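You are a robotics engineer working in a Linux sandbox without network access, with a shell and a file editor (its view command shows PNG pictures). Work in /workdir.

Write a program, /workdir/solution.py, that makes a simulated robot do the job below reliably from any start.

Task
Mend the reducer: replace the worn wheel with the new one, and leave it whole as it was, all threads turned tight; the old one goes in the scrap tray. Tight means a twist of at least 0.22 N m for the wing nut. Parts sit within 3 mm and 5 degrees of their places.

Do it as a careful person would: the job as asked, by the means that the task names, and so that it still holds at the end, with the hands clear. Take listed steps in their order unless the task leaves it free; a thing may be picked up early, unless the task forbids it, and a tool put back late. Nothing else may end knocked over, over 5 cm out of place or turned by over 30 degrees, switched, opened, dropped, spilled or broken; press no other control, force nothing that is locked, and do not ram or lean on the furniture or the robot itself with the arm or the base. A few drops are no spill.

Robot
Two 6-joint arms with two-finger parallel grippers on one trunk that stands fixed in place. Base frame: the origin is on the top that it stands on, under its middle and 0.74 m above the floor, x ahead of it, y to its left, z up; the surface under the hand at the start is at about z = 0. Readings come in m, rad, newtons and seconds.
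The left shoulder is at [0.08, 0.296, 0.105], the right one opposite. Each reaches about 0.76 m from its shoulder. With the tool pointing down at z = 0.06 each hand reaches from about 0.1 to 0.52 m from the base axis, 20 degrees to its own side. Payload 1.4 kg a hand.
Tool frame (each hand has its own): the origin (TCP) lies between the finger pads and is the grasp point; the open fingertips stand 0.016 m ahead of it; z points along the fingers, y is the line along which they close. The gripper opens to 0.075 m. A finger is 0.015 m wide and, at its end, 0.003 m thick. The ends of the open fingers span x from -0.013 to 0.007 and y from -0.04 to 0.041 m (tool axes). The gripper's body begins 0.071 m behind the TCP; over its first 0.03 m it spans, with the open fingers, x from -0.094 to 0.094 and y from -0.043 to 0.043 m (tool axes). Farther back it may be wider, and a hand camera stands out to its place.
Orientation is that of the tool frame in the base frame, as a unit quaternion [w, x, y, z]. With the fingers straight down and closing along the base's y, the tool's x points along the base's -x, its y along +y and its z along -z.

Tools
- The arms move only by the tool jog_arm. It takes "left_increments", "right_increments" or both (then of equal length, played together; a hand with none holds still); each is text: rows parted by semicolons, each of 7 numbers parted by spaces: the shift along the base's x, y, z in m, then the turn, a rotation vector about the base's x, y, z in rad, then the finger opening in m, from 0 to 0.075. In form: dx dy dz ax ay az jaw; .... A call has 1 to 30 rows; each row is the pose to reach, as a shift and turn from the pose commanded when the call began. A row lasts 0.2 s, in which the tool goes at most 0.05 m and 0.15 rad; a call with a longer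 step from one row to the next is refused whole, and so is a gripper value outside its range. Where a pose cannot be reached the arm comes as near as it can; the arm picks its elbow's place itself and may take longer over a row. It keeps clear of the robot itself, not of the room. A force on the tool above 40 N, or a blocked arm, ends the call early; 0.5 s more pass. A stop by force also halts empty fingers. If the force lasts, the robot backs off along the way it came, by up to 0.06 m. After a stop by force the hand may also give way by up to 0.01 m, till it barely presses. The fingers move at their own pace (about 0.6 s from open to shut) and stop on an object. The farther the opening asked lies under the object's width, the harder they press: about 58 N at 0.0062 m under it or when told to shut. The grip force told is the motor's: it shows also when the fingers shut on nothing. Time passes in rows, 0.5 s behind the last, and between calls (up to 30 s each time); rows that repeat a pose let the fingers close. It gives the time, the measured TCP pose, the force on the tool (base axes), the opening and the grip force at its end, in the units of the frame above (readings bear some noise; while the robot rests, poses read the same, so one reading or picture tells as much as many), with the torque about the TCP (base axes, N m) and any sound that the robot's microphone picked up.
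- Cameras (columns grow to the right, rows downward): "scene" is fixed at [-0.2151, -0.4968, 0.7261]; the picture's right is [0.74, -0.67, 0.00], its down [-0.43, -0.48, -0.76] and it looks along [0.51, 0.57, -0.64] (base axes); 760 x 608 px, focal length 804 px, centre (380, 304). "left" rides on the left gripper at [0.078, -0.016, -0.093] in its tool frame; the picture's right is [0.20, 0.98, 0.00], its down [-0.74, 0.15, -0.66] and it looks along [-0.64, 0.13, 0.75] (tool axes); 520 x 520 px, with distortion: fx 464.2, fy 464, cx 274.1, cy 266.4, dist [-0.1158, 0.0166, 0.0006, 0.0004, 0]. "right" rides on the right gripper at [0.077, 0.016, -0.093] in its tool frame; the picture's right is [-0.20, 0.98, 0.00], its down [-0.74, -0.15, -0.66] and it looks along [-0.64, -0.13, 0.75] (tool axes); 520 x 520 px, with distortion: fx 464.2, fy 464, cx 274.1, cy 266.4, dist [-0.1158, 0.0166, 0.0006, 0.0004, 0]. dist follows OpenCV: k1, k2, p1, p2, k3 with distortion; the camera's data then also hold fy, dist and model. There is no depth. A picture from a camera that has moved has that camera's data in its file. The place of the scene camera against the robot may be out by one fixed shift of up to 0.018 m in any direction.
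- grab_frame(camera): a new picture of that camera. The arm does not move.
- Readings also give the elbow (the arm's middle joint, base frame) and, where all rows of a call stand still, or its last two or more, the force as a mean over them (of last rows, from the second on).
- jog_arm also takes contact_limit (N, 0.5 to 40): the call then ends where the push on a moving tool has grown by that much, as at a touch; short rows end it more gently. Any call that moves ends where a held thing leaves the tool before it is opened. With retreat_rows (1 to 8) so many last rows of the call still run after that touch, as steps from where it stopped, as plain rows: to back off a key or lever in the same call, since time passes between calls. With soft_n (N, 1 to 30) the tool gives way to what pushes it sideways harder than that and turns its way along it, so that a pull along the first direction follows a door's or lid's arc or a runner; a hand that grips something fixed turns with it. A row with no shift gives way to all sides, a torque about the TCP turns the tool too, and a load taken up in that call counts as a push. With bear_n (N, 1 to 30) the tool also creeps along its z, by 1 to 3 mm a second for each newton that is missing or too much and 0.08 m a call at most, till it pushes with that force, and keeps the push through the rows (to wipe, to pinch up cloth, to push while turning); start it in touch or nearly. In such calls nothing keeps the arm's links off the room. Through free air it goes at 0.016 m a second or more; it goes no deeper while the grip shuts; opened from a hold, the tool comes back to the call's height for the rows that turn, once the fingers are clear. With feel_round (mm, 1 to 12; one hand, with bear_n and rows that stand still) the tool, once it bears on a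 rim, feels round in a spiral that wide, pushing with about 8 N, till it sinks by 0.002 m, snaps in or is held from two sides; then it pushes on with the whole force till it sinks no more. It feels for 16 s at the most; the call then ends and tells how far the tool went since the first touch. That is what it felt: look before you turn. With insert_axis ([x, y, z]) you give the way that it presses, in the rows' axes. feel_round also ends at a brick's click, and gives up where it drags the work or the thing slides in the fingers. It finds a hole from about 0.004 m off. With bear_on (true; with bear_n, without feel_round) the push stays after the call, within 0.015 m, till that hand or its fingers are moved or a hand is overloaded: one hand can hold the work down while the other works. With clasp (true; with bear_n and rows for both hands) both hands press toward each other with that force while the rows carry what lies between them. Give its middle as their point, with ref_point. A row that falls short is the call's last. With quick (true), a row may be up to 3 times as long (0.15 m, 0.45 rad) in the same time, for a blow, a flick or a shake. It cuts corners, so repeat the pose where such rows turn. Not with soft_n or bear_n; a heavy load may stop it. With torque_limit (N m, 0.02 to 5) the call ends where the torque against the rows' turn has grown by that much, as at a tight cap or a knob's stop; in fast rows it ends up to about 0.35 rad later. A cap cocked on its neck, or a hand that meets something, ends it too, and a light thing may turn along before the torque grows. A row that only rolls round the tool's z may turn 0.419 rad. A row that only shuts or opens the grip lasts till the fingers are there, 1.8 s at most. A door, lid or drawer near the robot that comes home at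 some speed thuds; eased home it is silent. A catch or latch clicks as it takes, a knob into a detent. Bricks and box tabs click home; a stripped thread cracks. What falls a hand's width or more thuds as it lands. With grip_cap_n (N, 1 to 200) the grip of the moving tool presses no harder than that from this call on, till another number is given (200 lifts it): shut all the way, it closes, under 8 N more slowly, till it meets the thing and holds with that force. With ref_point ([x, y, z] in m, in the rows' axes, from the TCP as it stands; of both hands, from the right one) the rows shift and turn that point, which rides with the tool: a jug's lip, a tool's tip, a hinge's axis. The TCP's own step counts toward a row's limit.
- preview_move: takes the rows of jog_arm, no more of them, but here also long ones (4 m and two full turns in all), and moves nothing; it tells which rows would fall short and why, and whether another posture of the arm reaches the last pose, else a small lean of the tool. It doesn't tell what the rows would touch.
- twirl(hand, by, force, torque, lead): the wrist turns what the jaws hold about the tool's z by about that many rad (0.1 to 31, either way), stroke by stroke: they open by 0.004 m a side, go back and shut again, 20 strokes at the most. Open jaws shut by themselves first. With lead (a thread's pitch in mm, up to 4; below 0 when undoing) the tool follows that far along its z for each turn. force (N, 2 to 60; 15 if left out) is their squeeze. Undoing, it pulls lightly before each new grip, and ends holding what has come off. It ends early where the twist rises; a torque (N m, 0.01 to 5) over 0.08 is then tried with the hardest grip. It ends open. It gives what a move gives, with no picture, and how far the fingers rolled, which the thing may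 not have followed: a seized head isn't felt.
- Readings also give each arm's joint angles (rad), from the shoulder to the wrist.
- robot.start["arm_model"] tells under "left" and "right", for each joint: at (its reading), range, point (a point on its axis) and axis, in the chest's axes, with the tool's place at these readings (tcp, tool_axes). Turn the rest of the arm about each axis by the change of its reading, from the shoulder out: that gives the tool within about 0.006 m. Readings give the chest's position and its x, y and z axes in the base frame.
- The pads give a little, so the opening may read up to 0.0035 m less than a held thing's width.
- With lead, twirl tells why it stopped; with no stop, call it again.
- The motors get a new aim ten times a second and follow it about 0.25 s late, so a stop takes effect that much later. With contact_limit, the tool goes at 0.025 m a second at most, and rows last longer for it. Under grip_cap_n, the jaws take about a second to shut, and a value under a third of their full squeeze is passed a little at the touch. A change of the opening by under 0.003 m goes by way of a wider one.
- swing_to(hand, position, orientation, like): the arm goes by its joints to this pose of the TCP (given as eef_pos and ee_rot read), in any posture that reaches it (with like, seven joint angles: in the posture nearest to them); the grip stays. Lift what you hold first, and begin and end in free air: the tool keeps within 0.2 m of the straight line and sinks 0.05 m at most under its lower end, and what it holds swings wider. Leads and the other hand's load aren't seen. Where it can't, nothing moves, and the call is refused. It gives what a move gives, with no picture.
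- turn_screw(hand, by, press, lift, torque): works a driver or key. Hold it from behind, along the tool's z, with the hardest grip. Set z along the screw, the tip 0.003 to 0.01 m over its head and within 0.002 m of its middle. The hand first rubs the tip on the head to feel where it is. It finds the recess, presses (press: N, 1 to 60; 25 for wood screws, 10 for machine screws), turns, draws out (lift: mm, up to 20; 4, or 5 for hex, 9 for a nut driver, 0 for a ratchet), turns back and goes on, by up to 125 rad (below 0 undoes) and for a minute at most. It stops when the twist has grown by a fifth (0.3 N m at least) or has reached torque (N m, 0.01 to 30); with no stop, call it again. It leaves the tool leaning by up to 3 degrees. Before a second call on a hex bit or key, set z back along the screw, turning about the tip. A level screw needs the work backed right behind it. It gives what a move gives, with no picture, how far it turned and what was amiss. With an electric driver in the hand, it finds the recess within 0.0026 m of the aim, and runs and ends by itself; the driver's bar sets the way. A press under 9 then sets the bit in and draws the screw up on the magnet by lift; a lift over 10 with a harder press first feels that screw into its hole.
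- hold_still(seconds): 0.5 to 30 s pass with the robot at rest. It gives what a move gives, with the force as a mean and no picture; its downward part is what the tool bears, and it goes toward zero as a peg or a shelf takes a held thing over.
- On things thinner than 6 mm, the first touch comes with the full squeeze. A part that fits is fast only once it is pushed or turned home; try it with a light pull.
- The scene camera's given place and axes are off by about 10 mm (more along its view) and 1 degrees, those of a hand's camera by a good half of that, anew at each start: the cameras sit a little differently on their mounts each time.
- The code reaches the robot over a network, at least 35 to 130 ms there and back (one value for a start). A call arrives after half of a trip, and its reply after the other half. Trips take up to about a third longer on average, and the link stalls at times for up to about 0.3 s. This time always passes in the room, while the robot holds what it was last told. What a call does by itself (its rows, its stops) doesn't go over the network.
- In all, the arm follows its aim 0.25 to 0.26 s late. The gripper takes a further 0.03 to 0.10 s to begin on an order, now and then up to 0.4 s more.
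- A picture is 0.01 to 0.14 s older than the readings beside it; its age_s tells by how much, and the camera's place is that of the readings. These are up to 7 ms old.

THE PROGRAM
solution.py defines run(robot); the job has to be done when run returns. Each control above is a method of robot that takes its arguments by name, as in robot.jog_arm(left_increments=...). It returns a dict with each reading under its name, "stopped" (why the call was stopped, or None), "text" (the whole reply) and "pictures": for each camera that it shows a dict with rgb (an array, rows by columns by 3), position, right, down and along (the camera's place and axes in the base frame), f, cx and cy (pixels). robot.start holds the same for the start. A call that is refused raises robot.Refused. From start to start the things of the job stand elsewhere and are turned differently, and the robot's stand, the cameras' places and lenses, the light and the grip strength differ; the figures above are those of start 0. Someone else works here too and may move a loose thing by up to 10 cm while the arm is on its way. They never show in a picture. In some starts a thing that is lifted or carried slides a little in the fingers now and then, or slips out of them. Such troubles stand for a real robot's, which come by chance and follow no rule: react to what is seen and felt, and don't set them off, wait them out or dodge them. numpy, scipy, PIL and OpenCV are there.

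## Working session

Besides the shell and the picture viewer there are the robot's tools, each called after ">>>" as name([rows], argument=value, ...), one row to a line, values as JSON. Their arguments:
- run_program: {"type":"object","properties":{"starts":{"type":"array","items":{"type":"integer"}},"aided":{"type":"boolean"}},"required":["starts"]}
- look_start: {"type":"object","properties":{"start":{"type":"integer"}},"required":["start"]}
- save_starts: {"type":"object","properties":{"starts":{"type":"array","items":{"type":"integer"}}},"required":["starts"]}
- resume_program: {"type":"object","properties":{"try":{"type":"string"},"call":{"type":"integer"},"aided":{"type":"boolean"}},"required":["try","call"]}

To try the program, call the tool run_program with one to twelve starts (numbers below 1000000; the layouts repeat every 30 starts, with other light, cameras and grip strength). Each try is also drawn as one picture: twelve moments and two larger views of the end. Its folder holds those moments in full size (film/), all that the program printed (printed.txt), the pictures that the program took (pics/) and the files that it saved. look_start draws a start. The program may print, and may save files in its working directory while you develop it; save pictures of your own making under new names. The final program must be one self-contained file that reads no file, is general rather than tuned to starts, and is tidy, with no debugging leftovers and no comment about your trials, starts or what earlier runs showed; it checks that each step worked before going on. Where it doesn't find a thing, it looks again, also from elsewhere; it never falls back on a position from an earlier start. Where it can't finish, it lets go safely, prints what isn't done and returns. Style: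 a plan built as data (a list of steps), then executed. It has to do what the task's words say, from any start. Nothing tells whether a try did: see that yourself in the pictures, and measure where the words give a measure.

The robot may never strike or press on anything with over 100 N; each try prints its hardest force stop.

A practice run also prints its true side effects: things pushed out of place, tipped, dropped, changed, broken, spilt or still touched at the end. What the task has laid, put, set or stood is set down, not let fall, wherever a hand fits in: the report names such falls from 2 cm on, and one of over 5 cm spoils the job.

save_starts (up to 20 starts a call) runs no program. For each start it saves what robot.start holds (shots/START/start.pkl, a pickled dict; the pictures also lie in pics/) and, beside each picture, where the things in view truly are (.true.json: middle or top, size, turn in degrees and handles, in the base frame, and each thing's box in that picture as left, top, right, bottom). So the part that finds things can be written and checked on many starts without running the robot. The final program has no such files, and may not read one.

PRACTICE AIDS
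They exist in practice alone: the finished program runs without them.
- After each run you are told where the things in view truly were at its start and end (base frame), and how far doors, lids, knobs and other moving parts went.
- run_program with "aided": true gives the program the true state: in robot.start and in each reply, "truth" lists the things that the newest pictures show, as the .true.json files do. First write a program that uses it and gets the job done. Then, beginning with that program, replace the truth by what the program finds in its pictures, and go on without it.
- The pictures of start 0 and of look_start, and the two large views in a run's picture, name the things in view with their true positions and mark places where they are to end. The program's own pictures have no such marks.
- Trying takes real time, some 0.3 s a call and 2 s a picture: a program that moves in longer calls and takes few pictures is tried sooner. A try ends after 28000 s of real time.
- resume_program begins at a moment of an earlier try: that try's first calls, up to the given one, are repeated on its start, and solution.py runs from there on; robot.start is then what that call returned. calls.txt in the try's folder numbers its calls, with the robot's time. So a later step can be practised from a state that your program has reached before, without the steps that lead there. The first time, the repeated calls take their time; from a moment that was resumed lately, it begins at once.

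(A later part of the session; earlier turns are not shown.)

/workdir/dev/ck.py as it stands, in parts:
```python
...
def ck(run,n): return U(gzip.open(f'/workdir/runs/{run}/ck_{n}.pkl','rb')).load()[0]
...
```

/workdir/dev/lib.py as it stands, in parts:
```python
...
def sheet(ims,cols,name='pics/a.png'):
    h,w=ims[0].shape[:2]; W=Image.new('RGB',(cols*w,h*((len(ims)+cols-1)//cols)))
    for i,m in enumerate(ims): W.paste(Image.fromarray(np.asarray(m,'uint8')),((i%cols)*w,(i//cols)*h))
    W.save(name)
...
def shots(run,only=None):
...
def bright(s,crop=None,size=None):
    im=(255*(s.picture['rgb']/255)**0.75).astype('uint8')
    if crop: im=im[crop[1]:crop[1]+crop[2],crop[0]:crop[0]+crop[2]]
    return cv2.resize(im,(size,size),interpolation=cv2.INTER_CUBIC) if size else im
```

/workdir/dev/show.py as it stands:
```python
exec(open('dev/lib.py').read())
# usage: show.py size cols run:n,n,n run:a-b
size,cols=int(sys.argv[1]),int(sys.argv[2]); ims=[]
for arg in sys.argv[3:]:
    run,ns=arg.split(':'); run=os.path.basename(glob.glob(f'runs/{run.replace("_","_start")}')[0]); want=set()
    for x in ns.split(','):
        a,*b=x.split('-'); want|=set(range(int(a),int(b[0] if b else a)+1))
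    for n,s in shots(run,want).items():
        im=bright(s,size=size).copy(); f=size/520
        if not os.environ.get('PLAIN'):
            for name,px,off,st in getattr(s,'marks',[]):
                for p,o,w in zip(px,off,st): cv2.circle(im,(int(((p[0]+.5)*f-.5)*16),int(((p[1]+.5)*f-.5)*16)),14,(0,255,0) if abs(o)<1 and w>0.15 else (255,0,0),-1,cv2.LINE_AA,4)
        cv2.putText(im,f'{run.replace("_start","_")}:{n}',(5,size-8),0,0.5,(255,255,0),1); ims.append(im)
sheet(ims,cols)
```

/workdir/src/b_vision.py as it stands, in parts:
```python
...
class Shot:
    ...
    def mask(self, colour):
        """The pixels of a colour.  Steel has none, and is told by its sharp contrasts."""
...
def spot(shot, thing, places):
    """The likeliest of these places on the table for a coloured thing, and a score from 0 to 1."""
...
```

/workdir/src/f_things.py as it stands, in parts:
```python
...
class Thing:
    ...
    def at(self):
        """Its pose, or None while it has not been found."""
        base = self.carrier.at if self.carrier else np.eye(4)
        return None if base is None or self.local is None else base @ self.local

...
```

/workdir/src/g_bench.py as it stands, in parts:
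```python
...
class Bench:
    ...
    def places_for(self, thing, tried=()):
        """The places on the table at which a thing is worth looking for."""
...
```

```bash
cd /workdir; cat src/b_vision.py
```

```text
# ---------------------------------------------------------------- pictures

# Hue, its tolerance and the least saturation.
COLOURS = {"green": (140, 45, 0.09), "blue": (228, 24, 0.35), "red": (2, 14, 0.38), "gold": (40, 16, 0.38)}


class Shot:
    """One picture with its lens.  `camera` is the best guess of where it was taken."""

    def __init__(self, picture):
        self.rgb = cv2.GaussianBlur(np.asarray(picture["rgb"], np.float32), (0, 0), 0.7)
        self.K = np.array([[picture["f"], 0, picture["cx"]],
                           [0, picture.get("fy", picture["f"]), picture["cy"]], [0, 0, 1]], float)
        self.dist = np.array(picture.get("dist", np.zeros(5)), float)
        axes = np.c_[picture["right"], picture["down"], picture["along"]]
        self.camera = pose(1000 * np.array(picture["position"]), Rotation.from_matrix(axes).as_matrix())
        self.clear = np.ones(self.rgb.shape[:2], np.uint8)

    def project(self, points):
        """Pixels of points that are given in the camera's axes."""
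        depth = np.maximum(points[..., 2], 1.0)
        x, y = np.clip(points[..., 0] / depth, -2, 2), np.clip(points[..., 1] / depth, -2, 2)
        k1, k2, p1, p2, k3 = self.dist
        r = x * x + y * y
        scale = 1 + r * (k1 + r * (k2 + r * k3))
        u = x * scale + 2 * p1 * x * y + p2 * (r + 2 * x * x)
        v = y * scale + 2 * p2 * x * y + p1 * (r + 2 * y * y)
        return np.stack([self.K[0, 0] * u + self.K[0, 2], self.K[1, 1] * v + self.K[1, 2]], -1)

    def pixels(self, points):
        return self.project(apply(inv(self.camera), points))

    def on_level(self, pixels, z):
        """Where the rays through these pixels meet the level plane at height z."""
        flat = cv2.undistortPoints(np.asarray(pixels, float).reshape(-1, 1, 2), self.K, self.dist)
        rays = np.c_[flat[:, 0], np.ones(len(flat))] @ self.camera[:3, :3].T
        eye = self.camera[:3, 3]
        return eye + rays * ((z - eye[2]) / np.minimum(rays[:, 2], -1e-3))[:, None]

    def shows(self, pixels):
        """Which pixels lie in the picture and are not covered by the hand."""
        rows, columns = self.clear.shape
        u, v = np.round(pixels[..., 0]).astype(int), np.round(pixels[..., 1]).astype(int)
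        inside = (u > 3) & (u < columns - 4) & (v > 3) & (v < rows - 4)
        return inside & (self.clear[np.clip(v, 0, rows - 1), np.clip(u, 0, columns - 1)] > 0)

    def mask(self, colour):
        """The pixels of a colour.  Steel has none, and is told by its sharp contrasts."""
        if colour == "steel":
            contrast = cv2.morphologyEx(np.log(cv2.medianBlur(self.rgb.max(2), 5) + 25), cv2.MORPH_GRADIENT, disc(2))
            return cv2.morphologyEx((contrast > 0.3) * cv2.erode(self.clear, disc(2)), cv2.MORPH_CLOSE, disc(6))
        hue, saturation, value = cv2.split(cv2.cvtColor(cv2.GaussianBlur(self.rgb, (0, 0), 1), cv2.COLOR_RGB2HSV))
        middle, tolerance, least = COLOURS[colour]
        return self.clear * ((np.abs(wrap(hue - middle, 360)) < tolerance) & (saturation > least) & (value > 12))

    def cover(self, points, margin):
        """Mark what a convex body (camera's axes) hides, and so many pixels round it."""
        hull = cv2.convexHull(np.round(self.project(points)).astype(np.int32))
        cv2.fillConvexPoly(self.clear, hull, 0)
        cv2.polylines(self.clear, [hull], True, 0, 2 * margin + 1)

    def cover_things(self, things, margin):
        for thing in things:
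            for body in thing.shape.bodies:
                self.cover(apply(inv(self.camera) @ thing.at, body), margin)


def disc(radius):
    return cv2.getStructuringElement(cv2.MORPH_ELLIPSE, (2 * radius + 1, 2 * radius + 1))


def sample(image, pixels):
    grid = np.asarray(pixels, np.float32)
    return cv2.remap(image, grid.reshape(-1, grid.shape[-2], 2), None, cv2.INTER_LINEAR,
                     borderMode=cv2.BORDER_REPLICATE).reshape(grid.shape[:-1] + image.shape[2:])


class Shape:
    """The edges of a part that show in a picture, and the convex bodies that hide them."""

    def __init__(self):
        self.edges = np.zeros((0, 9))       # point, direction, side it is seen from
        self.bodies = []
        self.walls = []

    def line(self, points, step=2.0, closed=False, seen_from=None):
        """Add a chain of edges.  seen_from: a direction, or +1 or -1 for the
        outside or inside of a level loop that runs counterclockwise."""
        points = np.asarray(points, float)
        for a, b in zip(points, np.roll(points, -1, 0) if closed else points[1:]):
            count = max(1, round(norm(b - a) / step))
            along = unit(b - a)
            side = np.zeros(3) if seen_from is None else seen_from
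            if np.isscalar(side):
                side = side * np.cross(along, UP)
            middles = a + np.outer((np.arange(count) + 0.5) / count, b - a)
            self.edges = np.vstack([self.edges, np.c_[middles, np.tile(np.r_[along, side], (count, 1))]])
        return self

    def circle(self, radius, z, at=(0, 0), count=24, seen_from=None):
        return self.line(ring(radius / np.cos(np.pi / count), z, at, count), 99, True, seen_from)

    def body(self, *point_sets):
        points = np.vstack(point_sets)
        self.bodies.append(points)
        self.walls.append(np.unique(ConvexHull(points).equations.round(5), axis=0))
        return self

    def post(self, radius, low, high, at=(0, 0)):
        return self.body(ring(radius, low, at), ring(radius, high, at))

    def add(self, other, T):
        """Take in another shape that stands at T."""
        directions = (other.edges[:, 3:].reshape(-1, 3) @ T[:3, :3].T).reshape(-1, 6)
        self.edges = np.vstack([self.edges, np.c_[apply(T, other.edges[:, :3]), directions]])
        for points in other.bodies:
            self.body(apply(T, points))
        return self

    def hides(self, points, eye):
        """Which points have one of the bodies between themselves and the eye."""
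        hidden = np.zeros(len(points), bool)
        for walls in self.walls:
            height = points @ walls[:, :3].T + walls[:, 3] + 0.25
            rate = (eye - points) @ walls[:, :3].T
            reach = -height / np.where(np.abs(rate) < 1e-9, 1e-9, rate)
            enter = np.where(rate < 0, reach, 0).max(1, initial=0)
            hidden |= enter < np.where(rate >= 0, reach, 1).min(1, initial=1)
        return hidden

    def outline(self, eye):
        """Points and directions of the edges that can be seen from the eye."""
        rows = self.edges[np.sum((eye - self.edges[:, :3]) * self.edges[:, 6:], 1) >= 0]
        return rows[~self.hides(rows[:, :3], eye)]


def traced(shot, shape, T, others=()):
    """Visible edge points of a shape at pose T (camera's axes), their pixels and normals.
    others: (shape, pose in the camera's axes) of things that may hide it."""
    rows = shape.outline(inv(T)[:3, 3])
    seen = apply(T, rows[:, :3])
    pixels = shot.project(seen)
    keep = shot.shows(pixels) & (seen[:, 2] > 10)
    for other, place in others:
        keep &= ~other.hides(apply(inv(place), seen), inv(place)[:3, 3])
    rows, pixels = rows[keep], pixels[keep]
    along = unit(shot.project(apply(T, rows[:, :3] + 0.1 * rows[:, 3:6])) - pixels)
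    return rows, pixels, np.c_[-along[:, 1], along[:, 0]]


def nearest_edges(shot, pixels, normals, reach):
    """Offset along each normal to the likeliest colour edge, and a weight for its strength."""
    offsets = np.arange(-reach - 1.5, reach + 1.6, 0.5)
    colours = sample(shot.rgb, pixels[:, None] + offsets[:, None] * normals[:, None])
    slope = norm(colours[:, 4:] - colours[:, :-4]) / 2
    light = (colours[:, 3:-3].mean(2) + 40) / 120
    before, middle, after = slope[:, :-2], slope[:, 1:-1], slope[:, 2:]
    strength = np.where((middle >= before) & (middle > after), np.maximum(middle / light - 2.0, 0), 0)
    strength = strength / (strength + 8)
    places = offsets[3:-3] + 0.25 * (after - before) / np.maximum(2 * middle - before - after, 1e-3)
    best = np.argmax(strength * np.exp(-(offsets[3:-3] / reach) ** 2), 1)
    index = np.arange(len(pixels))
    return np.clip(places[index, best], -reach, reach), strength[index, best]


class Fit:
    """Parameters that lay the edges of shapes on the edges in pictures.

    sights(x) lists (shot, shape, pose in that camera's axes, hiding things).
    The parameters start at zero, with the standard deviations `spread`.
    """

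    def __init__(self, sights, spread, reaches=(8, 5, 3, 2, 2), start=None):
        spread = np.asarray(spread, float)
        x = np.zeros(len(spread)) if start is None else np.asarray(start) / spread
        self.score = self.count = 0
        self.information = np.zeros((len(x), len(x)))
        for reach in reaches:
            moved = [sights((x + 1e-3 * e) * spread) for e in np.eye(len(x))]
            found = []
            for k, (shot, shape, T, others) in enumerate(sights(x * spread)):
                rows, pixels, normals = traced(shot, shape, T, others)
                if len(rows):
                    rates = [np.sum((shot.project(apply(m[k][2], rows[:, :3])) - pixels) * normals, 1) / 1e-3
                             for m in moved]
                    found.append(np.c_[(*nearest_edges(shot, pixels, normals, reach), *rates)])
            if not found:
                self.score = self.count = 0
                break
            found = np.vstack(found)
            offset, strength, J = found[:, 0], found[:, 1], found[:, 2:]
            step = np.zeros(len(x))
            for width in (1.0, 0.7, 0.5, 0.4, 0.4):
                weight = strength / (1 + ((offset - J @ step) / (width * reach)) ** 2) ** 2
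                H = J.T @ (J * weight[:, None]) * 2 / reach
                step = np.linalg.solve(H + np.eye(len(x)), J.T @ (weight * offset) * 2 / reach - x)
            x = x + step
            self.count = len(offset)
            self.score = np.mean(np.minimum(2 * strength, 1) * np.exp(-((offset - J @ step) / 1.2) ** 2))
            self.information = H / np.outer(spread, spread)
        self.x = x * spread


def slide(shot, pixel_sets, reach):
    """Slide outlines (pixels, normals) over the picture, by up to `reach` pixels.
    Gives (score, index of the outline, shift) for each, the best first."""
    if not hasattr(shot, "responses"):
        small = cv2.resize(shot.rgb, None, fx=0.5, fy=0.5, interpolation=cv2.INTER_AREA)
        dx, dy = (cv2.Sobel(small, cv2.CV_32F, *order) / 8 for order in ((1, 0), (0, 1)))
        light = (small.mean(2) + 40) / 120
        whole = np.sum(dx * dx + dy * dy, 2)
        strength = whole / (whole + (9 * light) ** 2) * shot.clear[::2, ::2][:len(small), :small.shape[1]]
        shot.responses = []
        for a in np.arange(12) * np.pi / 12:
            share = np.sum((dx * np.cos(a) + dy * np.sin(a)) ** 2, 2) / (whole + 1e-6)
            spread = cv2.dilate((strength * share ** 6).astype(np.float32), np.ones((2, 2)))
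            shot.responses.append(cv2.GaussianBlur(spread, (0, 0), 0.9))
    half, results = int(reach / 2), []
    padded = [np.pad(r, half + 1) for r in shot.responses]
    most = max(len(pixels) for pixels, _ in pixel_sets)
    for index, (pixels, normals) in enumerate(pixel_sets):
        total = np.zeros((2 * half + 1, 2 * half + 1), np.float32)
        bins = np.round(np.arctan2(normals[:, 1], normals[:, 0]) * 12 / np.pi).astype(int) % 12
        for (u, v), b in zip(np.round(pixels / 2 + 0.25).astype(int) + 1, bins):
            total += padded[b][v:v + 2 * half + 1, u:u + 2 * half + 1]
        v, u = np.unravel_index(np.argmax(total), total.shape)
        results.append((total[v, u] / max(len(pixels), 0.7 * most, 1), index, 2.0 * np.array([u - half, v - half])))
    return sorted(results, key=lambda result: -result[0])


def swung(shot, T, centre, shift):
    """Pose T (camera's axes) turned about the camera so that `centre` moves by `shift` pixels."""
    before = apply(T, centre)
    flat = cv2.undistortPoints((shot.project(before) + shift).reshape(1, 1, 2), shot.K, shot.dist)
    return pose(R=rot(np.cross(unit(before), unit(np.r_[flat[0, 0], 1])))) @ T


def refined(views, shape, T, spread, axes=np.eye(3), reaches=(6, 4, 3, 2, 2)):
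    """The fit of a shape that stands near T; its pose is the fit's `at`.
    views: pictures, each with the things that may hide the shape in it.
    spread: the likely shifts (mm) and turns (degrees) in the given axes."""
    def placed(x):
        return frame @ nudged(np.eye(4), x) @ inv(frame) @ T
    frame = pose(apply(T, shape.edges[:, :3].mean(0)), axes)
    fit = Fit(lambda x: [(shot, shape, inv(shot.camera) @ placed(x), others) for shot, others in views],
              np.multiply(spread, [1, 1, 1, DEG, DEG, DEG]), reaches)
    fit.at = placed(fit.x)
    fit.score *= min(1, fit.count / 30)
    return fit


def likely_poses(shot, shape, guesses, others, reach, count=3):
    """The best of some guessed poses, each shifted on its level by up to `reach` pixels."""
    outlines = [traced(shot, shape, inv(shot.camera) @ T, others)[1:] for T in guesses]
    for _, k, shift in slide(shot, outlines, reach)[:count]:
        middle = apply(guesses[k], shape.edges[:, :3].mean(0))
        yield pose(shot.on_level(shot.pixels(middle) + shift, middle[2])[0] - middle) @ guesses[k]


def spot(shot, thing, places):
    """The likeliest of these places on the table for a coloured thing, and a score from 0 to 1."""
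    places = places[shot.shows(shot.pixels(places + thing.height / 2 * UP))]
    if not len(places):
        return None, 0
    hull = np.vstack([ring(thing.radius, z, count=8) for z in (0, thing.height)])
    corners = shot.pixels(places[:, None] + hull)
    middle, half = (corners.max(1) + corners.min(1)) / 2, (corners.max(1) - corners.min(1)) / 2

    def inside(mask, scale):
        sums = cv2.integral(mask)
        (u0, v0), (u1, v1) = (np.clip(np.round(middle + side * scale * half), 0, mask.shape[::-1]).astype(int).T
                              for side in (-1, 1))
        return sums[v1, u1] - sums[v0, u1] - sums[v1, u0] + sums[v0, u0]

    def around(mask):
        return inside(mask, 1.4) - inside(mask, 1.0)
    colour, margin = shot.mask(thing.colour), around(shot.clear) + 1
    score = inside(colour, 0.9) / (3.24 * half.prod(1)) - 1.5 * around(colour) / margin
    score *= np.minimum(around(shot.mask("green")) / margin / 0.3, 1)
    return places[np.argmax(score)], score.max()


def patch_of(shot, colour, others):
    """Some pixels of the largest patch of a colour that belongs to none of the other things,
    and has the table or the reducer round it rather than paper."""
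    clear, ground = shot.clear.copy(), shot.mask("green") | shot.mask("blue")
    shot.cover_things([other for other in others if other.colour == colour], 12)
    mask, shot.clear = cv2.morphologyEx(shot.mask(colour), cv2.MORPH_OPEN, disc(3)), clear
    _, labels, sizes, _ = cv2.connectedComponentsWithStats(mask)
    for label in 1 + np.argsort(-sizes[1:, cv2.CC_STAT_AREA])[:8]:
        patch = np.uint8(labels == label)
        if ground[cv2.dilate(patch, disc(14)) > cv2.dilate(mask, disc(6))].sum() > 3 * np.sqrt(patch.sum()):
            pixels = np.argwhere(patch)[:, ::-1].astype(float)
            return pixels[::len(pixels) // 150 + 1]
    return np.zeros((0, 2))


def enclosed(pixels, outline):
    """The share of the pixels that lie within an outline."""
    if len(outline) < 3 or not len(pixels):
        return 0.0
    ways = heading(np.arange(16) * np.pi / 8)
    return np.mean(np.all(pixels @ ways < (outline @ ways).max(0) + 2, 1))


def any_pose(views, patches, part):
    """The best fit of a part that may lie in any way, on the table or on the reducer,
    from several pictures and the patches of its colour in them."""
    def merit(fit):
        shares = [enclosed(patch, shot.pixels(apply(fit.at, shape.edges[:, :3])))
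                  for (shot, _), patch in zip(views, patches)]
        return (fit.score - 0.2) * fit.count * np.mean(shares) ** 2
    shape, corners, fits = part.all_round, np.vstack(part.shape.bodies), []
    middle = (corners.min(0) + corners.max(0)) / 2
    for (shot, others), patch in zip(views, patches):
        if not len(patch):
            continue
        guesses = [inv(shot.camera) @ pose(shot.on_level(patch.mean(0), z)[0], R) @ pose(-middle)
                   for R in part.attitudes() for z in (np.max((middle - corners) @ R[2]), 75)]
        outlines = [traced(shot, shape, guess)[1:] for guess in guesses]
        found = [(score * enclosed(patch, outlines[k][0] + shift) ** 2, k, shift)
                 for score, k, shift in slide(shot, outlines, part.radius + 10)]
        for _, k, shift in sorted(found, reverse=True)[:10]:
            T = shot.camera @ swung(shot, guesses[k], middle, shift)
            T = refined([(shot, others)], shape, T, [10] * 6, reaches=(8, 6, 4, 3, 2)).at
            fits.append(refined(views, shape, T, [10] * 6, reaches=(12, 8, 6, 4, 3, 2, 2)))
    for _ in range(2):
        best = max(fits, key=merit).at
        fits += [refined(views, shape, best @ pose(middle, rot(turn)) @ pose(-middle), [10] * 6,
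                         reaches=(10, 8, 6, 4, 3, 2, 2)) for turn in np.r_[np.eye(3), -np.eye(3)] * [0.17, 0.17, 0.08]]
    return max(fits, key=merit)


def keyway_turn(shot, T):
    """By how many teeth (as an angle) a wheel's keyway lies off the x axis of its pose T."""
    grey, turns = shot.rgb.mean(2) + 10, np.arange(30) * 12 * DEG

    def brightness(radius):
        patch = box((radius - 0.4, radius, radius + 0.4), np.linspace(-1.5, 1.5, 5), [32])
        return np.log(sample(grey, shot.pixels(apply(T, [patch @ rz(a).T for a in turns]))))
    slot, face = brightness(9.1), brightness(11.8)
    return turns[np.argmax(np.abs(face - slot).mean(1) + 0.5 * (face - slot).mean(1))]


def key_turn(shot, T):
    """By what angle the dark key on the bare shaft lies off the x axis of a wheel's seat T; 0 if it does not show."""
    grey, turns = shot.rgb.max(2) + 10, np.arange(-45, 46) * DEG

    def brightness(across):
        patch = box([9.3], across, range(3, 16, 2))
        return np.log(sample(grey, shot.pixels(apply(T, [patch @ rz(a).T for a in turns])))).mean(1)
    contrast = brightness((-2.7, 2.7)) - brightness((-1.2, 0, 1.2))
    return turns[np.argmax(contrast)] if contrast.max() > 0.3 else 0
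```

```bash
cd /workdir; cat src/f_things.py; cat dev/harness.py; cat dev/lib.py dev/ck.py
```

```text
# ---------------------------------------------------------------- what is on the table

YAWS = np.arange(36) * 10 * DEG
LEAD = 1.0              # of the studs' thread

# A line through a part's axis along which the fingers can hold it, with the degrees
# by which the hand may be pitched about that line.
Span = namedtuple("Span", "height width pitches")


class Thing:
    """Something that stands on the table or rides on a `carrier`: the reducer, the tray or a hand.
    It looks the same after a turn by `period`; radius and height are those of its bulk."""

    def __init__(self, name, shape, radius, height, period, colour):
        self.name, self.shape, self.radius, self.height = name, shape, radius, height
        self.period, self.colour = period, colour
        self.carrier = self.local = None
        self.fallen, self.spans = False, ()

    @property
    def at(self):
        """Its pose, or None while it has not been found."""
        base = self.carrier.at if self.carrier else np.eye(4)
        return None if base is None or self.local is None else base @ self.local

    def put(self, T, carrier=None):
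        self.carrier, self.local = carrier, inv(carrier.at) @ T if carrier else T

    def turns(self):
        """Turns to try when looking for it."""
        count = int(self.period * self.radius / 6 + 0.5)
        return np.arange(-count, count + 1) * self.period / (2 * count + 1)


class Part(Thing):
    """A part that slides on the shaft or a stud.

    width, opening: of the fingers when they hold it and when they let it go
    hold, grips:    the TCP's height over its foot, and the hand's possible yaws against its own
    seat:           its place in the reducer
    peg, rest:      the heights of its foot where it meets the shaft or stud, and where it stops sliding
    failed:         the hand's yaws in the grips that have failed since the last good one

    While it counts as `fallen` it may lean by up to `topple`, shows the edges of the shape
    `all_round`, and is taken across one of its `spans`.  Let go at a lean within one of the
    ranges `steady` (degrees), it rights itself or stays as it is.
    """

    def __init__(self, *look, width, opening, hold, grips, weight, seat, peg, rest,
                 topple=0, all_round=None, spans=(), steady=((0, 25),)):
        super().__init__(*look)
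        self.width, self.opening, self.hold, self.grips, self.weight = width, opening, hold, grips, weight
        self.seat, self.peg, self.rest, self.failed = seat, peg, rest, []
        self.topple, self.all_round, self.spans, self.steady = topple, all_round or self.shape, spans, steady
        self.hull = np.vstack([ring(r, z) for r in np.linspace(0, self.radius, 5) for z in (0, self.height)]
                              + self.shape.bodies)

    def grip_pose(self, T, yaw):
        return hand_pose(*T[:3, 3] + self.hold * UP, yaw)

    def failures(self, yaw):
        return np.sum(np.abs(wrap(np.subtract(self.failed, yaw))) < 0.3)

    def attitudes(self):
        """Turns that cover all the ways in which it may lie after a fall."""
        step = 1.3 / np.sqrt(self.radius) + 0.03
        for lean in np.linspace(0, self.topple, round(self.topple / step) + 1):
            for side in np.linspace(0, 2 * np.pi, round(2 * np.pi * np.sin(lean) / step) + 1, endpoint=False):
                for spin in np.linspace(0, self.period, max(1, round(self.period / step)), endpoint=False):
                    yield rot(lean * np.r_[heading(side), 0]) @ rz(spin)


def wing_nut(name, stud):
    return Part(name, nut_shape(), 18, 22, np.pi, "steel", width=12.7, opening=44, hold=16.3, grips=YAWS[::18],
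                weight=0.2, seat=upright(*stud, 58), peg=71, rest=64)


def side_cover():
    return Part("cover", cover_shape(), 64, 12, np.pi / 2, "blue", width=37.2, opening=56, hold=26.5,
                grips=YAWS[::9] + np.pi / 4, weight=2.5, seat=upright(0, 0, 48), peg=90, rest=48,
                topple=65 * DEG, spans=[Span(20.5, 37.2, range(-60, 31, 5))])


def spacer():
    return Part("spacer", spacer_shape(), 11, 12, 0, "steel", width=20.9, opening=38, hold=18.3, grips=YAWS,
                weight=0.2, seat=upright(0, 0, 50), peg=90, rest=50)


def wheel(name, root, crest):
    return Part(name, wheel_shape(root, crest), 31, 17, 12 * DEG, "gold", width=29.3, opening=37, hold=33.5,
                grips=YAWS, weight=4, seat=upright(0, 0, 18), peg=90, rest=18,
                topple=np.pi, all_round=fallen_wheel_shape(root, crest), steady=[(0, 57), (82, 92), (133, 142)],
                spans=[Span(27, 29.3, range(-90, 31, 5)), Span(9, 60.5, range(-180, 180, 5))])


def trunk():
    thing = Thing("trunk", Shape().post(52, 0, 48).post(42, 48, 95), 52, 95, 0, None)
    thing.put(np.eye(4))
    return thing


class Table:
    """A map of the table: the cells that have been `viewed`, and those in which its `bare` top showed."""

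    CELL = 4

    def __init__(self):
        self.places = np.mgrid[-80:640:self.CELL, -720:720:self.CELL, 0:1][..., 0].transpose(1, 2, 0).astype(float)
        self.viewed, self.bare = np.zeros((2, *self.places.shape[:2]), bool)
        self.slope = np.zeros(self.bare.shape, np.float32)

    def showing(self, shot, mask):
        """The cells that fall on a mask in a picture."""
        pixels = shot.pixels(self.places)
        return shot.shows(pixels) & (sample(mask, pixels) > 0)

    def note(self, shot, things):
        """Enter a picture.  Whatever hides a wide part of the table right up to its back, and is
        none of the things, is taken to lean back steeply, as the leaflet on its stand does."""
        self.viewed |= self.showing(shot, shot.clear)
        self.bare |= self.showing(shot, cv2.erode(shot.mask("green"), disc(2)))
        self.slope[:] = 0
        hidden = (~self.bare & (self.heights(things, 16) == 0)) * cv2.dilate(np.uint8(self.viewed), disc(3))
        _, patches = cv2.connectedComponents(cv2.morphologyEx(hidden, cv2.MORPH_OPEN, disc(12)))
        at_back = (np.cumsum(self.bare[::-1], 0)[::-1] < 4) & (patches > 0)
        hidden = cv2.dilate(np.uint8(np.isin(patches, patches[at_back])), np.ones((1, 17)))
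        self.slope = 2 * self.CELL * np.cumsum(hidden, 0, np.float32)

    def cells(self, points):
        index = np.round((points[..., :2] - self.places[0, 0, :2]) / self.CELL).astype(np.int32)
        return tuple(np.clip(index, 0, np.subtract(self.bare.shape, 1)).T)

    def heights(self, things, margin):
        """How high the slope and the things reach in each cell, each made wider by `margin`."""
        heights = self.slope.copy()
        bodies = [apply(thing.at, body) for thing in things for body in thing.shape.bodies]
        for body in sorted(bodies, key=lambda body: body[:, 2].max()):
            hull = cv2.convexHull(np.column_stack(self.cells(body)[::-1]).astype(np.int32))
            cv2.fillConvexPoly(heights, hull, body[:, 2].max())
        return cv2.dilate(heights, disc(round(margin / self.CELL)))

    def room(self, clear):
        """How far each cell is from the nearest one that is not clear."""
        return self.CELL * cv2.distanceTransform(np.uint8(clear), cv2.DIST_L2, 5)

    def free_places(self, radius, things, arms, liking, count=5):
        """Places for a part that all these arms reach; those with most room, and best liked, first."""
        room = self.room(self.bare & (self.heights(things, 0) == 0))
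        merit = np.minimum(room, max(radius + 35, 70)) + liking
        usable = (room > radius + 10) & (self.places[..., 0] > 90)
        for arm in arms:
            distance = norm(self.places[..., :2] - arm.foot)
            usable &= (distance > 180) & (distance < 395)
            merit -= 0.15 * np.maximum(distance - 300, 0)
        for _ in range(count):
            if usable.any():
                place = self.places[usable][np.argmax(merit[usable])]
                usable &= norm(self.places - place) > 30
                yield upright(*place)




import pickle, os, time, traceback
np.set_printoptions(precision=1,suppress=True,linewidth=200)
class Rec:
    def __init__(s,robot,n=0): s.r=robot; s.start=robot.start; s.Refused=robot.Refused; s.n=n; s.truth=robot.start.get('truth'); s.t=0; s.last=robot.start
    def __getattr__(s,name):
        if name.startswith('__'): raise AttributeError(name)
        def f(**kw):
            try: r=getattr(s.r,name)(**kw)
            finally: s.n+=1
            if 'truth' in r and name=='grab_frame': s.truth=r['truth']
            if 't' in r: s.t=r['t']; s.last=r
            x=[l for l in r['text'].split('\n') if not l.startswith(('t:','left_','right_','chest','taken','every row')) and 'joints allow' not in l and not l.startswith('stops so far')]
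            if x or r['stopped']: log(f'! {name}:',' / '.join(x)[:300])
            return r
        return f
REC=[None]; K=[0]; FITS=[]; DEPTH=[0]; T0=time.time(); LOG=[None]; JOB=[None]; MOVES=[]
def log(*a):
    if LOG[0] is None: LOG[0]=open('log.txt','a')
    print('[%d %.0fs]'%(REC[0].n,REC[0].t)+' '*DEPTH[0],*a,file=LOG[0],flush=True)
_tr=Trouble.__init__
def tinit(s,*a): _tr(s,*a); log('!!!! TROUBLE',*a)
Trouble.__init__=tinit
def ps(T): return 'None' if T is None else '%s y%.1f l%.1f'%(T[:3,3],yaw_of(T)/DEG,min(lean_of(T),np.pi-lean_of(T))/DEG)
_fit=Fit.__init__
def fit_init(s,sights,*a,**k): _fit(s,sights,*a,**k); s._s=sights; FITS.append(s); del FITS[:-12]
Fit.__init__=fit_init
def draw(fit,name):
    shot,shape,T,others=fit._s(fit.x)[-1]
    rows,px,nm=traced(shot,shape,T,others)
    if not hasattr(shot,'marks'): shot.marks=[]
    if len(px): shot.marks.append((name,px,*nearest_edges(shot,px,nm,2)))
TN={'first wing nut':'wing nut','second wing nut':'wing nut','cover':'side cover','spacer':'steel spacer','reducer':'keyed shaft'}
def tru(th):
    ts=[t for t in REC[0].truth or [] if t['name']==TN.get(th.name,th.name) and 'centre' in t]
    if not ts or th.at is None: return ''
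    t=min(ts,key=lambda t:norm(np.array(t['centre'])*1000-th.at[:3,3]))
    return ' TRUE [%.0f %.0f %.0f] y%s l%s'%(t['centre'][0]*1000,t['centre'][1]*1000,t['foot_top_z'][0]*1000,t['yaw'],t['tilt'])
def watch(cls,name,fits=False,before=False):
    if not hasattr(cls,name): return
    f=getattr(cls,name)
    def g(s,*a,**k):
        th=next((x for x in a if isinstance(x,Thing)),None)
        if name in('check_hold','feed','let_go','set_down','slide_on','draw_off'): th=s.held
        if name in('sight','orient'): th=s.reducer
        if before: log(name,th.name if th else '',*[ps(x) for x in a if isinstance(x,np.ndarray) and x.shape==(4,4)],*['%.2f'%x for x in a if np.isscalar(x)],'...')
        if fits: FITS.clear()
        DEPTH[0]+=1; n0=REC[0].n
        try: r=f(s,*a,**k)
        except Trouble:
            if fits and FITS: draw(max(FITS,key=lambda f:f.score),name); log(name,'failed','/'.join('%.2f'%f.score for f in FITS),tru(th) if th else '')
            raise
        finally: DEPTH[0]-=1
        o=[name,'' if r is None or isinstance(r,(Shot,Fit)) else r if not isinstance(r,Leg) else 'cost %.1f grip %.0f goal %s %s'%(r.cost,r.grip/DEG,ps(r.goal),r.carrier and r.carrier.name)]
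        if fits and FITS:
            b=max(FITS,key=lambda f:f.score); draw(b,name); o.append('sc '+'/'.join('%.2f'%f.score for f in FITS[:6])+' n%d'%b.count)
            if name=='find_mount': o.append(b.x[:3])
        if name=='feed': o.append('to %.1f calls %d'%(a[0][2,3],REC[0].n-n0))
        if name=='spin': o.append('by %.2f M %.2f w %.1f'%(a[1],s.arm.twist,s.arm.width))
        if name in('shut','travel'): o.append('%s hand %s w %.1f calls %d'%(s.arm.side,ps(s.arm.at),s.arm.width,REC[0].n-n0))
        if name=='check_hold': o.append('local %s rot %s'%(th.local[:3,3],th.local[:2,2]/DEG))
        if name=='calibrate': e=s.arm.errors; o.append('%s err %s %s %s'%(s.arm.side,e[:6]/DEG,e[6:9],e[9:12]/DEG))
        if th is not None: o.append('%s %s%s'%(th.name,ps(th.at),tru(th) if fits else ''))
        log(*o); return r
    setattr(cls,name,g)
for n in('sight','orient','recognise','follow','on_peg'): watch(Bench,n,True)
watch(Arm,'find_mount',True); watch(Fitter,'check_hold',True)
for n in('calibrate','find'): watch(Bench,n,before=True)
watch(Bench,'travel')
watch(Bench,'survey',before=True); watch(Bench,'fell_back')
for n in('take','set_down','slide_on','recover','stand_up','lay_down'): watch(Fitter,n,before=True)
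watch(Bench,'vacant'); watch(Fitter,'slide_reducer',before=True)
for n in('stroke_for','next_leg','grasp','feed','spin','let_go','shut'): watch(Fitter,n)
_any=any_pose
def any_pose(views,patches,part):
    fit=_any(views,patches,part); draw(fit,'any'); keep=part.local; part.local=fit.at
    log('any_pose sc %.2f n%d tilt %.0f'%(fit.score,fit.count,lean_of(fit.at)/DEG),apply(fit.at,[0,0,15]),tru(part)); part.local=keep; return fit
_fc=Fitter.first_clear
def first_clear(s,part,holds):
    T,w=_fc(s,part,holds); log('first_clear hand',ps(T),'w',w,'cost %.2f of best %.2f'%(next(h[0] for h in holds if h[1] is T),min(h[0] for h in holds)),'part tilt %.0f'%(lean_of(T@part.local if s.held else pose(R=DOWN)@inv(T)@part.at)/DEG)); return T,w
Fitter.first_clear=first_clear
_kt=key_turn
def key_turn(shot,T):
    a=_kt(shot,T); log('key_turn %.0f'%(a/DEG),'seat %.0f'%(yaw_of(T)/DEG),tru(JOB[0].reducer)); return a
_drive=Arm.drive
def drive(s,path,**k):
    q0=s.q
    try: return _drive(s,path,**k)
    finally: MOVES.append(dict(n=REC[0].n,side=s.side,q0=q0,path=path[-3:],q=s.q,aim=s.chain.solve(s.aim,s.q),weight=s.load[2],droop=s.droop.copy(),free=s.free,F=REC[0].last.get(s.side+'_force')))
Arm.drive=drive
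_snap=Arm.snap
def snap(s,*a,**k):
    shot=_snap(s,*a,**k); shot.n=REC[0].n; shot.mount=s.mount; shot.truth=REC[0].truth; shot.q=s.q; shot.side=s.side; shot.width=s.width
    shot.things={t.name:t.at for t in JOB[0].things}; SHOTS.append(shot); flush(3); return shot
Arm.snap=snap; SHOTS=[]
_init=Shot.__init__
def init(s,p): _init(s,p); s.picture=p
Shot.__init__=init
def flush(keep=0):
    while len(SHOTS)>keep:
        s=SHOTS.pop(0); d={k:v for k,v in s.__dict__.items() if k not in('rgb','responses','clear','picture')}
        d['picture']={**s.picture,'rgb':cv2.imencode('.jpg',np.asarray(s.picture['rgb']),[cv2.IMWRITE_JPEG_QUALITY,95])[1]}; d['clear']=cv2.imencode('.png',s.clear)[1]
        with open('shots.pkl','ab') as f: pickle.dump(d,f)
class P(pickle.Pickler):
    def persistent_id(s,o): return 'robot' if isinstance(o,Rec) else ('cls',o.__name__) if isinstance(o,type) and globals().get(o.__name__) is o and o.__module__==__name__ else None
class U(pickle.Unpickler):
    def persistent_load(s,i): return REC[0] if i=='robot' else globals()[i[1]]
def save(job,k):
    import gzip
    with gzip.open(f'ck_{REC[0].n}.pkl','wb') as f: P(f).dump((job,k))
def load(run,n):
    import gzip
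    REC[0].n=n; return U(gzip.open(f'/workdir/runs/{run}/ck_{n}.pkl','rb')).load()
RESUME=None; UNTIL=99
def main(robot):
    job,k0=load(*RESUME) if RESUME else (Fitter(robot),0); JOB[0]=job
    for k,(name,action,*args) in list(enumerate(make_plan(job)))[k0:UNTIL]:
        save(job,k); log('=====',k,name)
        if 'attempt' in globals():
            if not attempt(job,name,action,*args): print('GAVE UP'); attempt(job,'let go',job.give_up); break
        else: action(*args)
    print('end: call %d, %.0f s (real %.0f)'%(robot.n,robot.t,time.time()-T0))
def run(robot):
    REC[0]=Rec(robot)
    try: main(REC[0])
    except Exception: print(traceback.format_exc()[-900:]); log(traceback.format_exc())
    finally: flush(); pickle.dump(MOVES,open('moves.pkl','wb'))
import glob,pickle,sys,os
for _f in sorted(glob.glob('/workdir/src/*.py')): exec(compile(open(_f).read(),_f,'exec'))
from PIL import Image
np.set_printoptions(precision=2,suppress=True,linewidth=200)
def overlay(details,crop=None,scale=2,size=None):
    shot=details[0][0]
    if crop is None:
        P=np.vstack([d[2] for d in details]); c=(P.min(0)+P.max(0))/2; h=(P.max(0)-P.min(0)).max()/2+15; crop=(c[0]-h,c[1]-h,2*h)
    if size: scale=size/crop[2]
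    n=int(round(crop[2]*scale))
    M=np.array([[scale,0,-crop[0]*scale],[0,scale,-crop[1]*scale]],float)
    im=cv2.warpAffine((255*(shot.rgb/255)**0.75).astype('uint8'),M,(n,n),flags=cv2.INTER_CUBIC)
    for _,rows,px,nm,off,st in details:
        for p,o,s in zip(px,off,st):
            q=(p-crop[:2])*scale
            cv2.circle(im,(int(q[0]*16),int(q[1]*16)),20,(0,255,0) if abs(o)<1 and s>0.15 else (255,0,0),-1,cv2.LINE_AA,4)
    return im
def sheet(ims,cols,name='pics/a.png'):
    h,w=ims[0].shape[:2]; W=Image.new('RGB',(cols*w,h*((len(ims)+cols-1)//cols)))
    for i,m in enumerate(ims): W.paste(Image.fromarray(np.asarray(m,'uint8')),((i%cols)*w,(i//cols)*h))
    W.save(name)
def rpose(r,h):
    w,x,y,z=r[h+'_ee_rot']
    return pose(1000*np.array(r[h+'_eef_pos']),Rotation.from_quat([x,y,z,w]).as_matrix())
def trace(*a): pass
def shots(run,only=None):
    out={}
    with open(f'/workdir/runs/{run}/shots.pkl','rb') as f:
        while True:
            try: d=pickle.load(f)
            except EOFError: return out
            if only is not None and d['n'] not in only: continue
            d['picture']['rgb']=cv2.imdecode(d['picture']['rgb'],-1); d['clear']=cv2.imdecode(d['clear'],-1)
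            s=Shot(d['picture']); s.__dict__.update(d); out[d['n']]=s
def bright(s,crop=None,size=None):
    im=(255*(s.picture['rgb']/255)**0.75).astype('uint8')
    if crop: im=im[crop[1]:crop[1]+crop[2],crop[0]:crop[0]+crop[2]]
    return cv2.resize(im,(size,size),interpolation=cv2.INTER_CUBIC) if size else im
exec(open('/workdir/dev/lib.py').read())
import gzip
class U(pickle.Unpickler):
    def persistent_load(s,i): return None if i=='robot' else globals()[i[1]]
def ck(run,n): return U(gzip.open(f'/workdir/runs/{run}/ck_{n}.pkl','rb')).load()[0]
def mapim(job):
    t=job.table; h=t.heights(job.besides(),0)
    im=np.zeros((*h.shape,3),np.uint8); im[t.viewed]=(90,90,90); im[t.bare]=(0,130,0); im[...,2]=np.where(h>0,np.clip(120+h,0,255),im[...,2]); im[...,0]=np.where(t.slope>0,200,im[...,0])
    return cv2.resize(im[::-1,::-1],None,fx=3,fy=3,interpolation=cv2.INTER_NEAREST)
```

```bash
cd /workdir; awk '/=====/{on=($4==13)} on' runs/033_start201/log.txt | grep -v preview_move | grep -v travel | sed -E 's/ +/ /g; s/ l0.0//g' | cut -c1-170 | head -24; ls runs/033_start201/ck_*; grep -h key_turn runs/033_*/log.txt | cut -c1-100
```

```text
[533 772s] ===== 13 put on the first wing nut
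[533 772s] find first wing nut ...
[535 777s] recognise False sc 0.09/0.08/0.05 n119 first wing nut [234.9 415.6 0. ] y30.1 TRUE [324 466 0] y-144.0 l0
[537 779s] recognise False sc 0.02/0.03/0.03 n121 first wing nut [234.9 415.6 0. ] y30.1 TRUE [324 466 0] y-144.0 l0
[539 782s] recognise False sc 0.05/0.06/0.05 n117 first wing nut [234.9 415.6 0. ] y30.1 TRUE [324 466 0] y-144.0 l0
[541 784s] recognise False sc 0.05/0.07/0.08 n118 first wing nut [234.9 415.6 0. ] y30.1 TRUE [324 466 0] y-144.0 l0
[544 787s] recognise False sc 0.09/0.07/0.08 n117 first wing nut [360. 552. 0.] y30.1 TRUE [324 466 0] y-144.0 l0
[546 789s] recognise False sc 0.06/0.05/0.04 n117 first wing nut [360. 552. 0.] y30.1 TRUE [324 466 0] y-144.0 l0
[548 791s] recognise False sc 0.09/0.07/0.06 n121 first wing nut [360. 552. 0.] y30.1 TRUE [324 466 0] y-144.0 l0
[550 793s] recognise False sc 0.08/0.07/0.09 n118 first wing nut [360. 552. 0.] y30.1 TRUE [324 466 0] y-144.0 l0
[552 795s] recognise False sc 0.01/0.04/0.01 n124 first wing nut [248. 560. 0.] y30.1 TRUE [324 466 0] y-144.0 l0
[554 797s] recognise False sc 0.04/0.04/0.04 n124 first wing nut [248. 560. 0.] y30.1 TRUE [324 466 0] y-144.0 l0
[556 800s] recognise False sc 0.02/0.03/0.04 n122 first wing nut [248. 560. 0.] y30.1 TRUE [324 466 0] y-144.0 l0
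[558 802s] recognise False sc 0.01/0.02/0.02 n121 first wing nut [248. 560. 0.] y30.1 TRUE [324 466 0] y-144.0 l0
[572 817s] recognise False sc 0.00/0.00/0.18 n13 first wing nut [248. 56. 0.] y30.1 TRUE [343 427 0] y21.0 l0
[574 819s] recognise False sc 0.36/0.43/0.44 n35 first wing nut [248. 56. 0.] y30.1 TRUE [343 427 0] y21.0 l0
[576 821s] recognise False sc 0.27/0.06/0.24 n22 first wing nut [248. 56. 0.] y30.1 TRUE [343 427 0] y21.0 l0
[578 824s] recognise False sc 0.00/0.19/0.14 n12 first wing nut [248. 56. 0.] y30.1 TRUE [343 427 0] y21.0 l0
[594 846s] recognise False sc 0.36/0.16/0.07 n21 first wing nut [248. 88. 0.] y30.1 TRUE [343 427 0] y21.0 l0
[596 848s] recognise False sc 0.06/0.06/0.07 n122 first wing nut [248. 88. 0.] y30.1 TRUE [343 427 0] y21.0 l0
[598 851s] recognise False sc 0.00/0.00/0.00 n0 first wing nut [248. 88. 0.] y30.1 TRUE [343 427 0] y21.0 l0
[600 853s] recognise False sc 0.28/0.26/0.20 n81 first wing nut [248. 88. 0.] y30.1 TRUE [343 427 0] y21.0 l0
[600 853s] find False first wing nut [234.9 415.6 -0.1] y30.1
[602 855s] sight True sc 0.87 n219 reducer [201.9 147.8 0. ] y-0.0 TRUE [220 150 4] y180.0 l0
runs/033_start201/ck_0.pkl
runs/033_start201/ck_113.pkl
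runs/033_start201/ck_166.pkl
runs/033_start201/ck_20.pkl
runs/033_start201/ck_216.pkl
runs/033_start201/ck_240.pkl
runs/033_start201/ck_32.pkl
runs/033_start201/ck_329.pkl
runs/033_start201/ck_35.pkl
runs/033_start201/ck_420.pkl
runs/033_start201/ck_452.pkl
runs/033_start201/ck_533.pkl
runs/033_start201/ck_56.pkl
runs/033_start201/ck_61.pkl
[370 554s] key_turn -1 seat -179  TRUE [220 150 4] y180.0 l0
[390 575s] key_turn 1 seat -179  TRUE [220 150 4] y180.0 l0
[429 665s] key_turn 1 seat 177  TRUE [189 136 4] y177.0 l0
[446 686s] key_turn 0 seat 177  TRUE [189 136 4] y177.0 l0
[370 586s] key_turn -2 seat 179  TRUE [220 150 4] y179.0 l0
[389 606s] key_turn -1 seat 179  TRUE [220 150 4] y179.0 l0
[643 868s] key_turn -2 seat 179  TRUE [220 150 4] y179.0 l0
[712 933s] key_turn -1 seat 179  TRUE [220 150 4] y179.0 l0
[870 1092s] key_turn -2 seat 179  TRUE [220 150 4] y179.0 l0
[1137 1365s] key_turn -2 seat 179  TRUE [220 150 4] y179.0 l0
[1230 1467s] key_turn -2 seat 179  TRUE [220 150 4] y179.0 l0
[805 685s] key_turn 0 seat -180  TRUE [220 50 4] y-180.0 l0
[822 703s] key_turn 1 seat -180  TRUE [220 50 4] y-180.0 l0
[359 570s] key_turn 2 seat -180  TRUE [220 150 4] y180.0 l0
[377 592s] key_turn -6 seat -180  TRUE [219 152 4] y180.0 l4
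[393 659s] key_turn -1 seat -180  TRUE [220 50 4] y-180.0 l0
[438 717s] key_turn 0 seat -180  TRUE [221 52 4] y-180.0 l3
[332 522s] key_turn 0 seat -180  TRUE [220 150 4] y179.0 l0
[351 545s] key_turn -3 seat -180  TRUE [217 150 4] y180.0 l4
[611 853s] key_turn 0 seat -179  TRUE [220 50 4] y-180.0 l0
[656 908s] key_turn -1 seat -179  TRUE [220 50 4] y-180.0 l0
[489 596s] key_turn 1 seat -179  TRUE [220 50 4] y-180.0 l0
[518 622s] key_turn -4 seat -179  TRUE [220 50 4] y-180.0 l0
[526 627s] key_turn 0 seat -179  TRUE [220 50 4] y-180.0 l0
[534 632s] key_turn 0 seat -179  TRUE [220 50 4] y-180.0 l0
[542 637s] key_turn 0 seat -179  TRUE [220 50 4] y-180.0 l0
[550 642s] key_turn 0 seat -179  TRUE [220 50 4] y-180.0 l0
[558 648s] key_turn 0 seat -179  TRUE [220 50 4] y-180.0 l0
[435 664s] key_turn 1 seat -179  TRUE [220 150 4] y-180.0 l0
[452 681s] key_turn 1 seat -179  TRUE [220 150 4] y-180.0 l0
[319 524s] key_turn 1 seat 180  TRUE [220 150 4] y-180.0 l0
[338 548s] key_turn 1 seat 180  TRUE [220 150 4] y-180.0 l0
[376 588s] key_turn -1 seat -178  TRUE [200 133 4] y-179.0 l0
[395 608s] key_turn -5 seat -178  TRUE [199 135 4] y-178.0 l4
```

```bash
cd /workdir; python3 dev/show.py 390 3 033_201:535,537,539,541,544,552; grep -E "^\[(559|56[0-9]|570) " runs/033_start201/log.txt | cut -c1-150
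```

```text
[559 804s]  travel  left hand [139.3 455.2 144.3] y63.0 l0.1 w 74.9 calls 1
[561 806s]  travel  left hand [202.1 397.  143.7] y34.8 l0.6 w 74.9 calls 1
[563 808s]  travel  left hand [234.1 317.4 144.8] y5.7 l0.1 w 74.9 calls 1
[565 810s]  travel  left hand [222.8 230.8 146.3] y-23.1 l0.3 w 74.9 calls 1
[567 812s]  travel  left hand [170.4 162.4 146.3] y-51.1 l0.5 w 74.9 calls 1
[569 814s]  travel  left hand [100.6 128.4 146.4] y-77.1 l0.5 w 74.9 calls 1
```

View /workdir/pics/a.png

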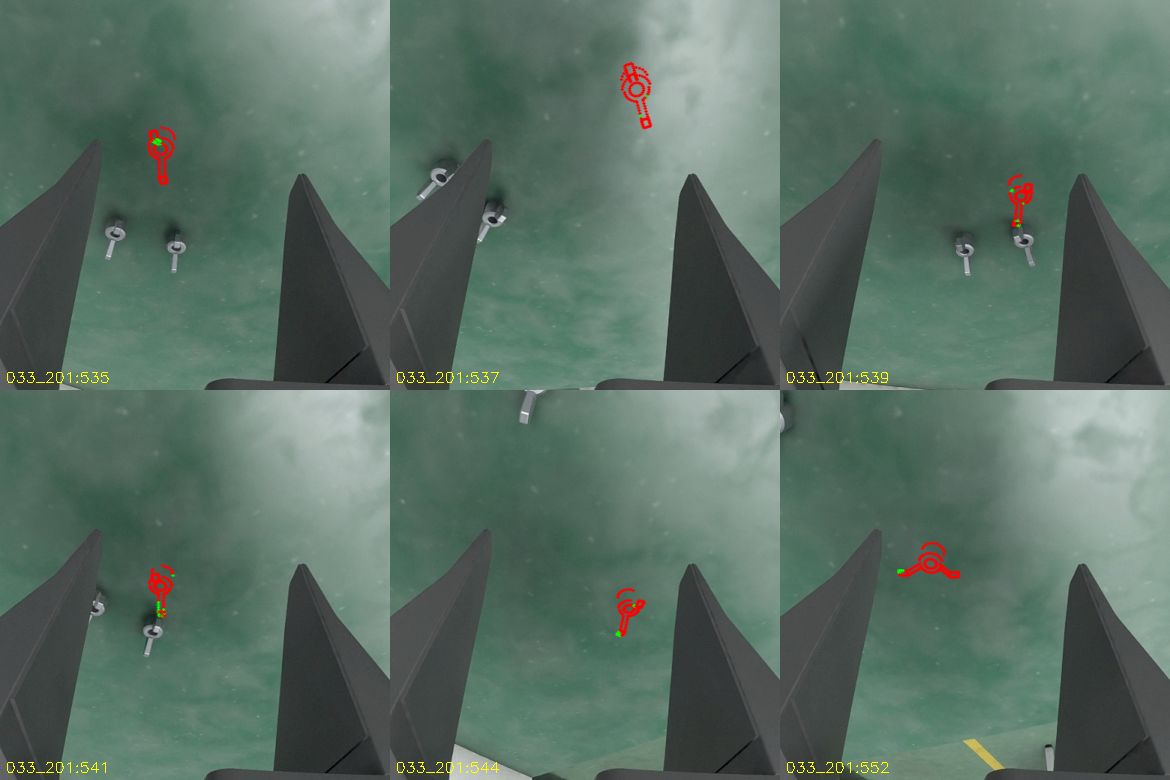

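```bash
cd /workdir; cat > dev/t_spot.py <<'E'
exec(open('/workdir/dev/ck.py').read())
run='033_start201'
job=ck(run,533); S=shots(run,[535,537,539,541,560,562,564,566])
nut=job.nuts[0]; print(job.nuts[1].at[:3,3])
ims=[]
for n,s in S.items():
    print(n,*spot(s,nut,job.places_for(nut)))
    im=bright(s); im[s.mask('steel')>0,0]=255; ims.append(cv2.resize(im,(300,300)))
sheet(ims,4)
E
python3 dev/t_spot.py
```

```text
[327.02 423.72   0.38]
535 [312. 472.   0.] 0.18651000425134542
537 [304. 472.   0.] 0.12426049888269236
539 [344. 432.   0.] 0.19247883816837677
541 [312. 472.   0.] 0.19775318402730294
560 [312. 480.   0.] 0.041277833720372255
562 [312. 472.   0.] 0.208458433406816
564 [320. 464.   0.] 0.20575869331418145
566 [280.  48.   0.] 0.21620169235961098
```

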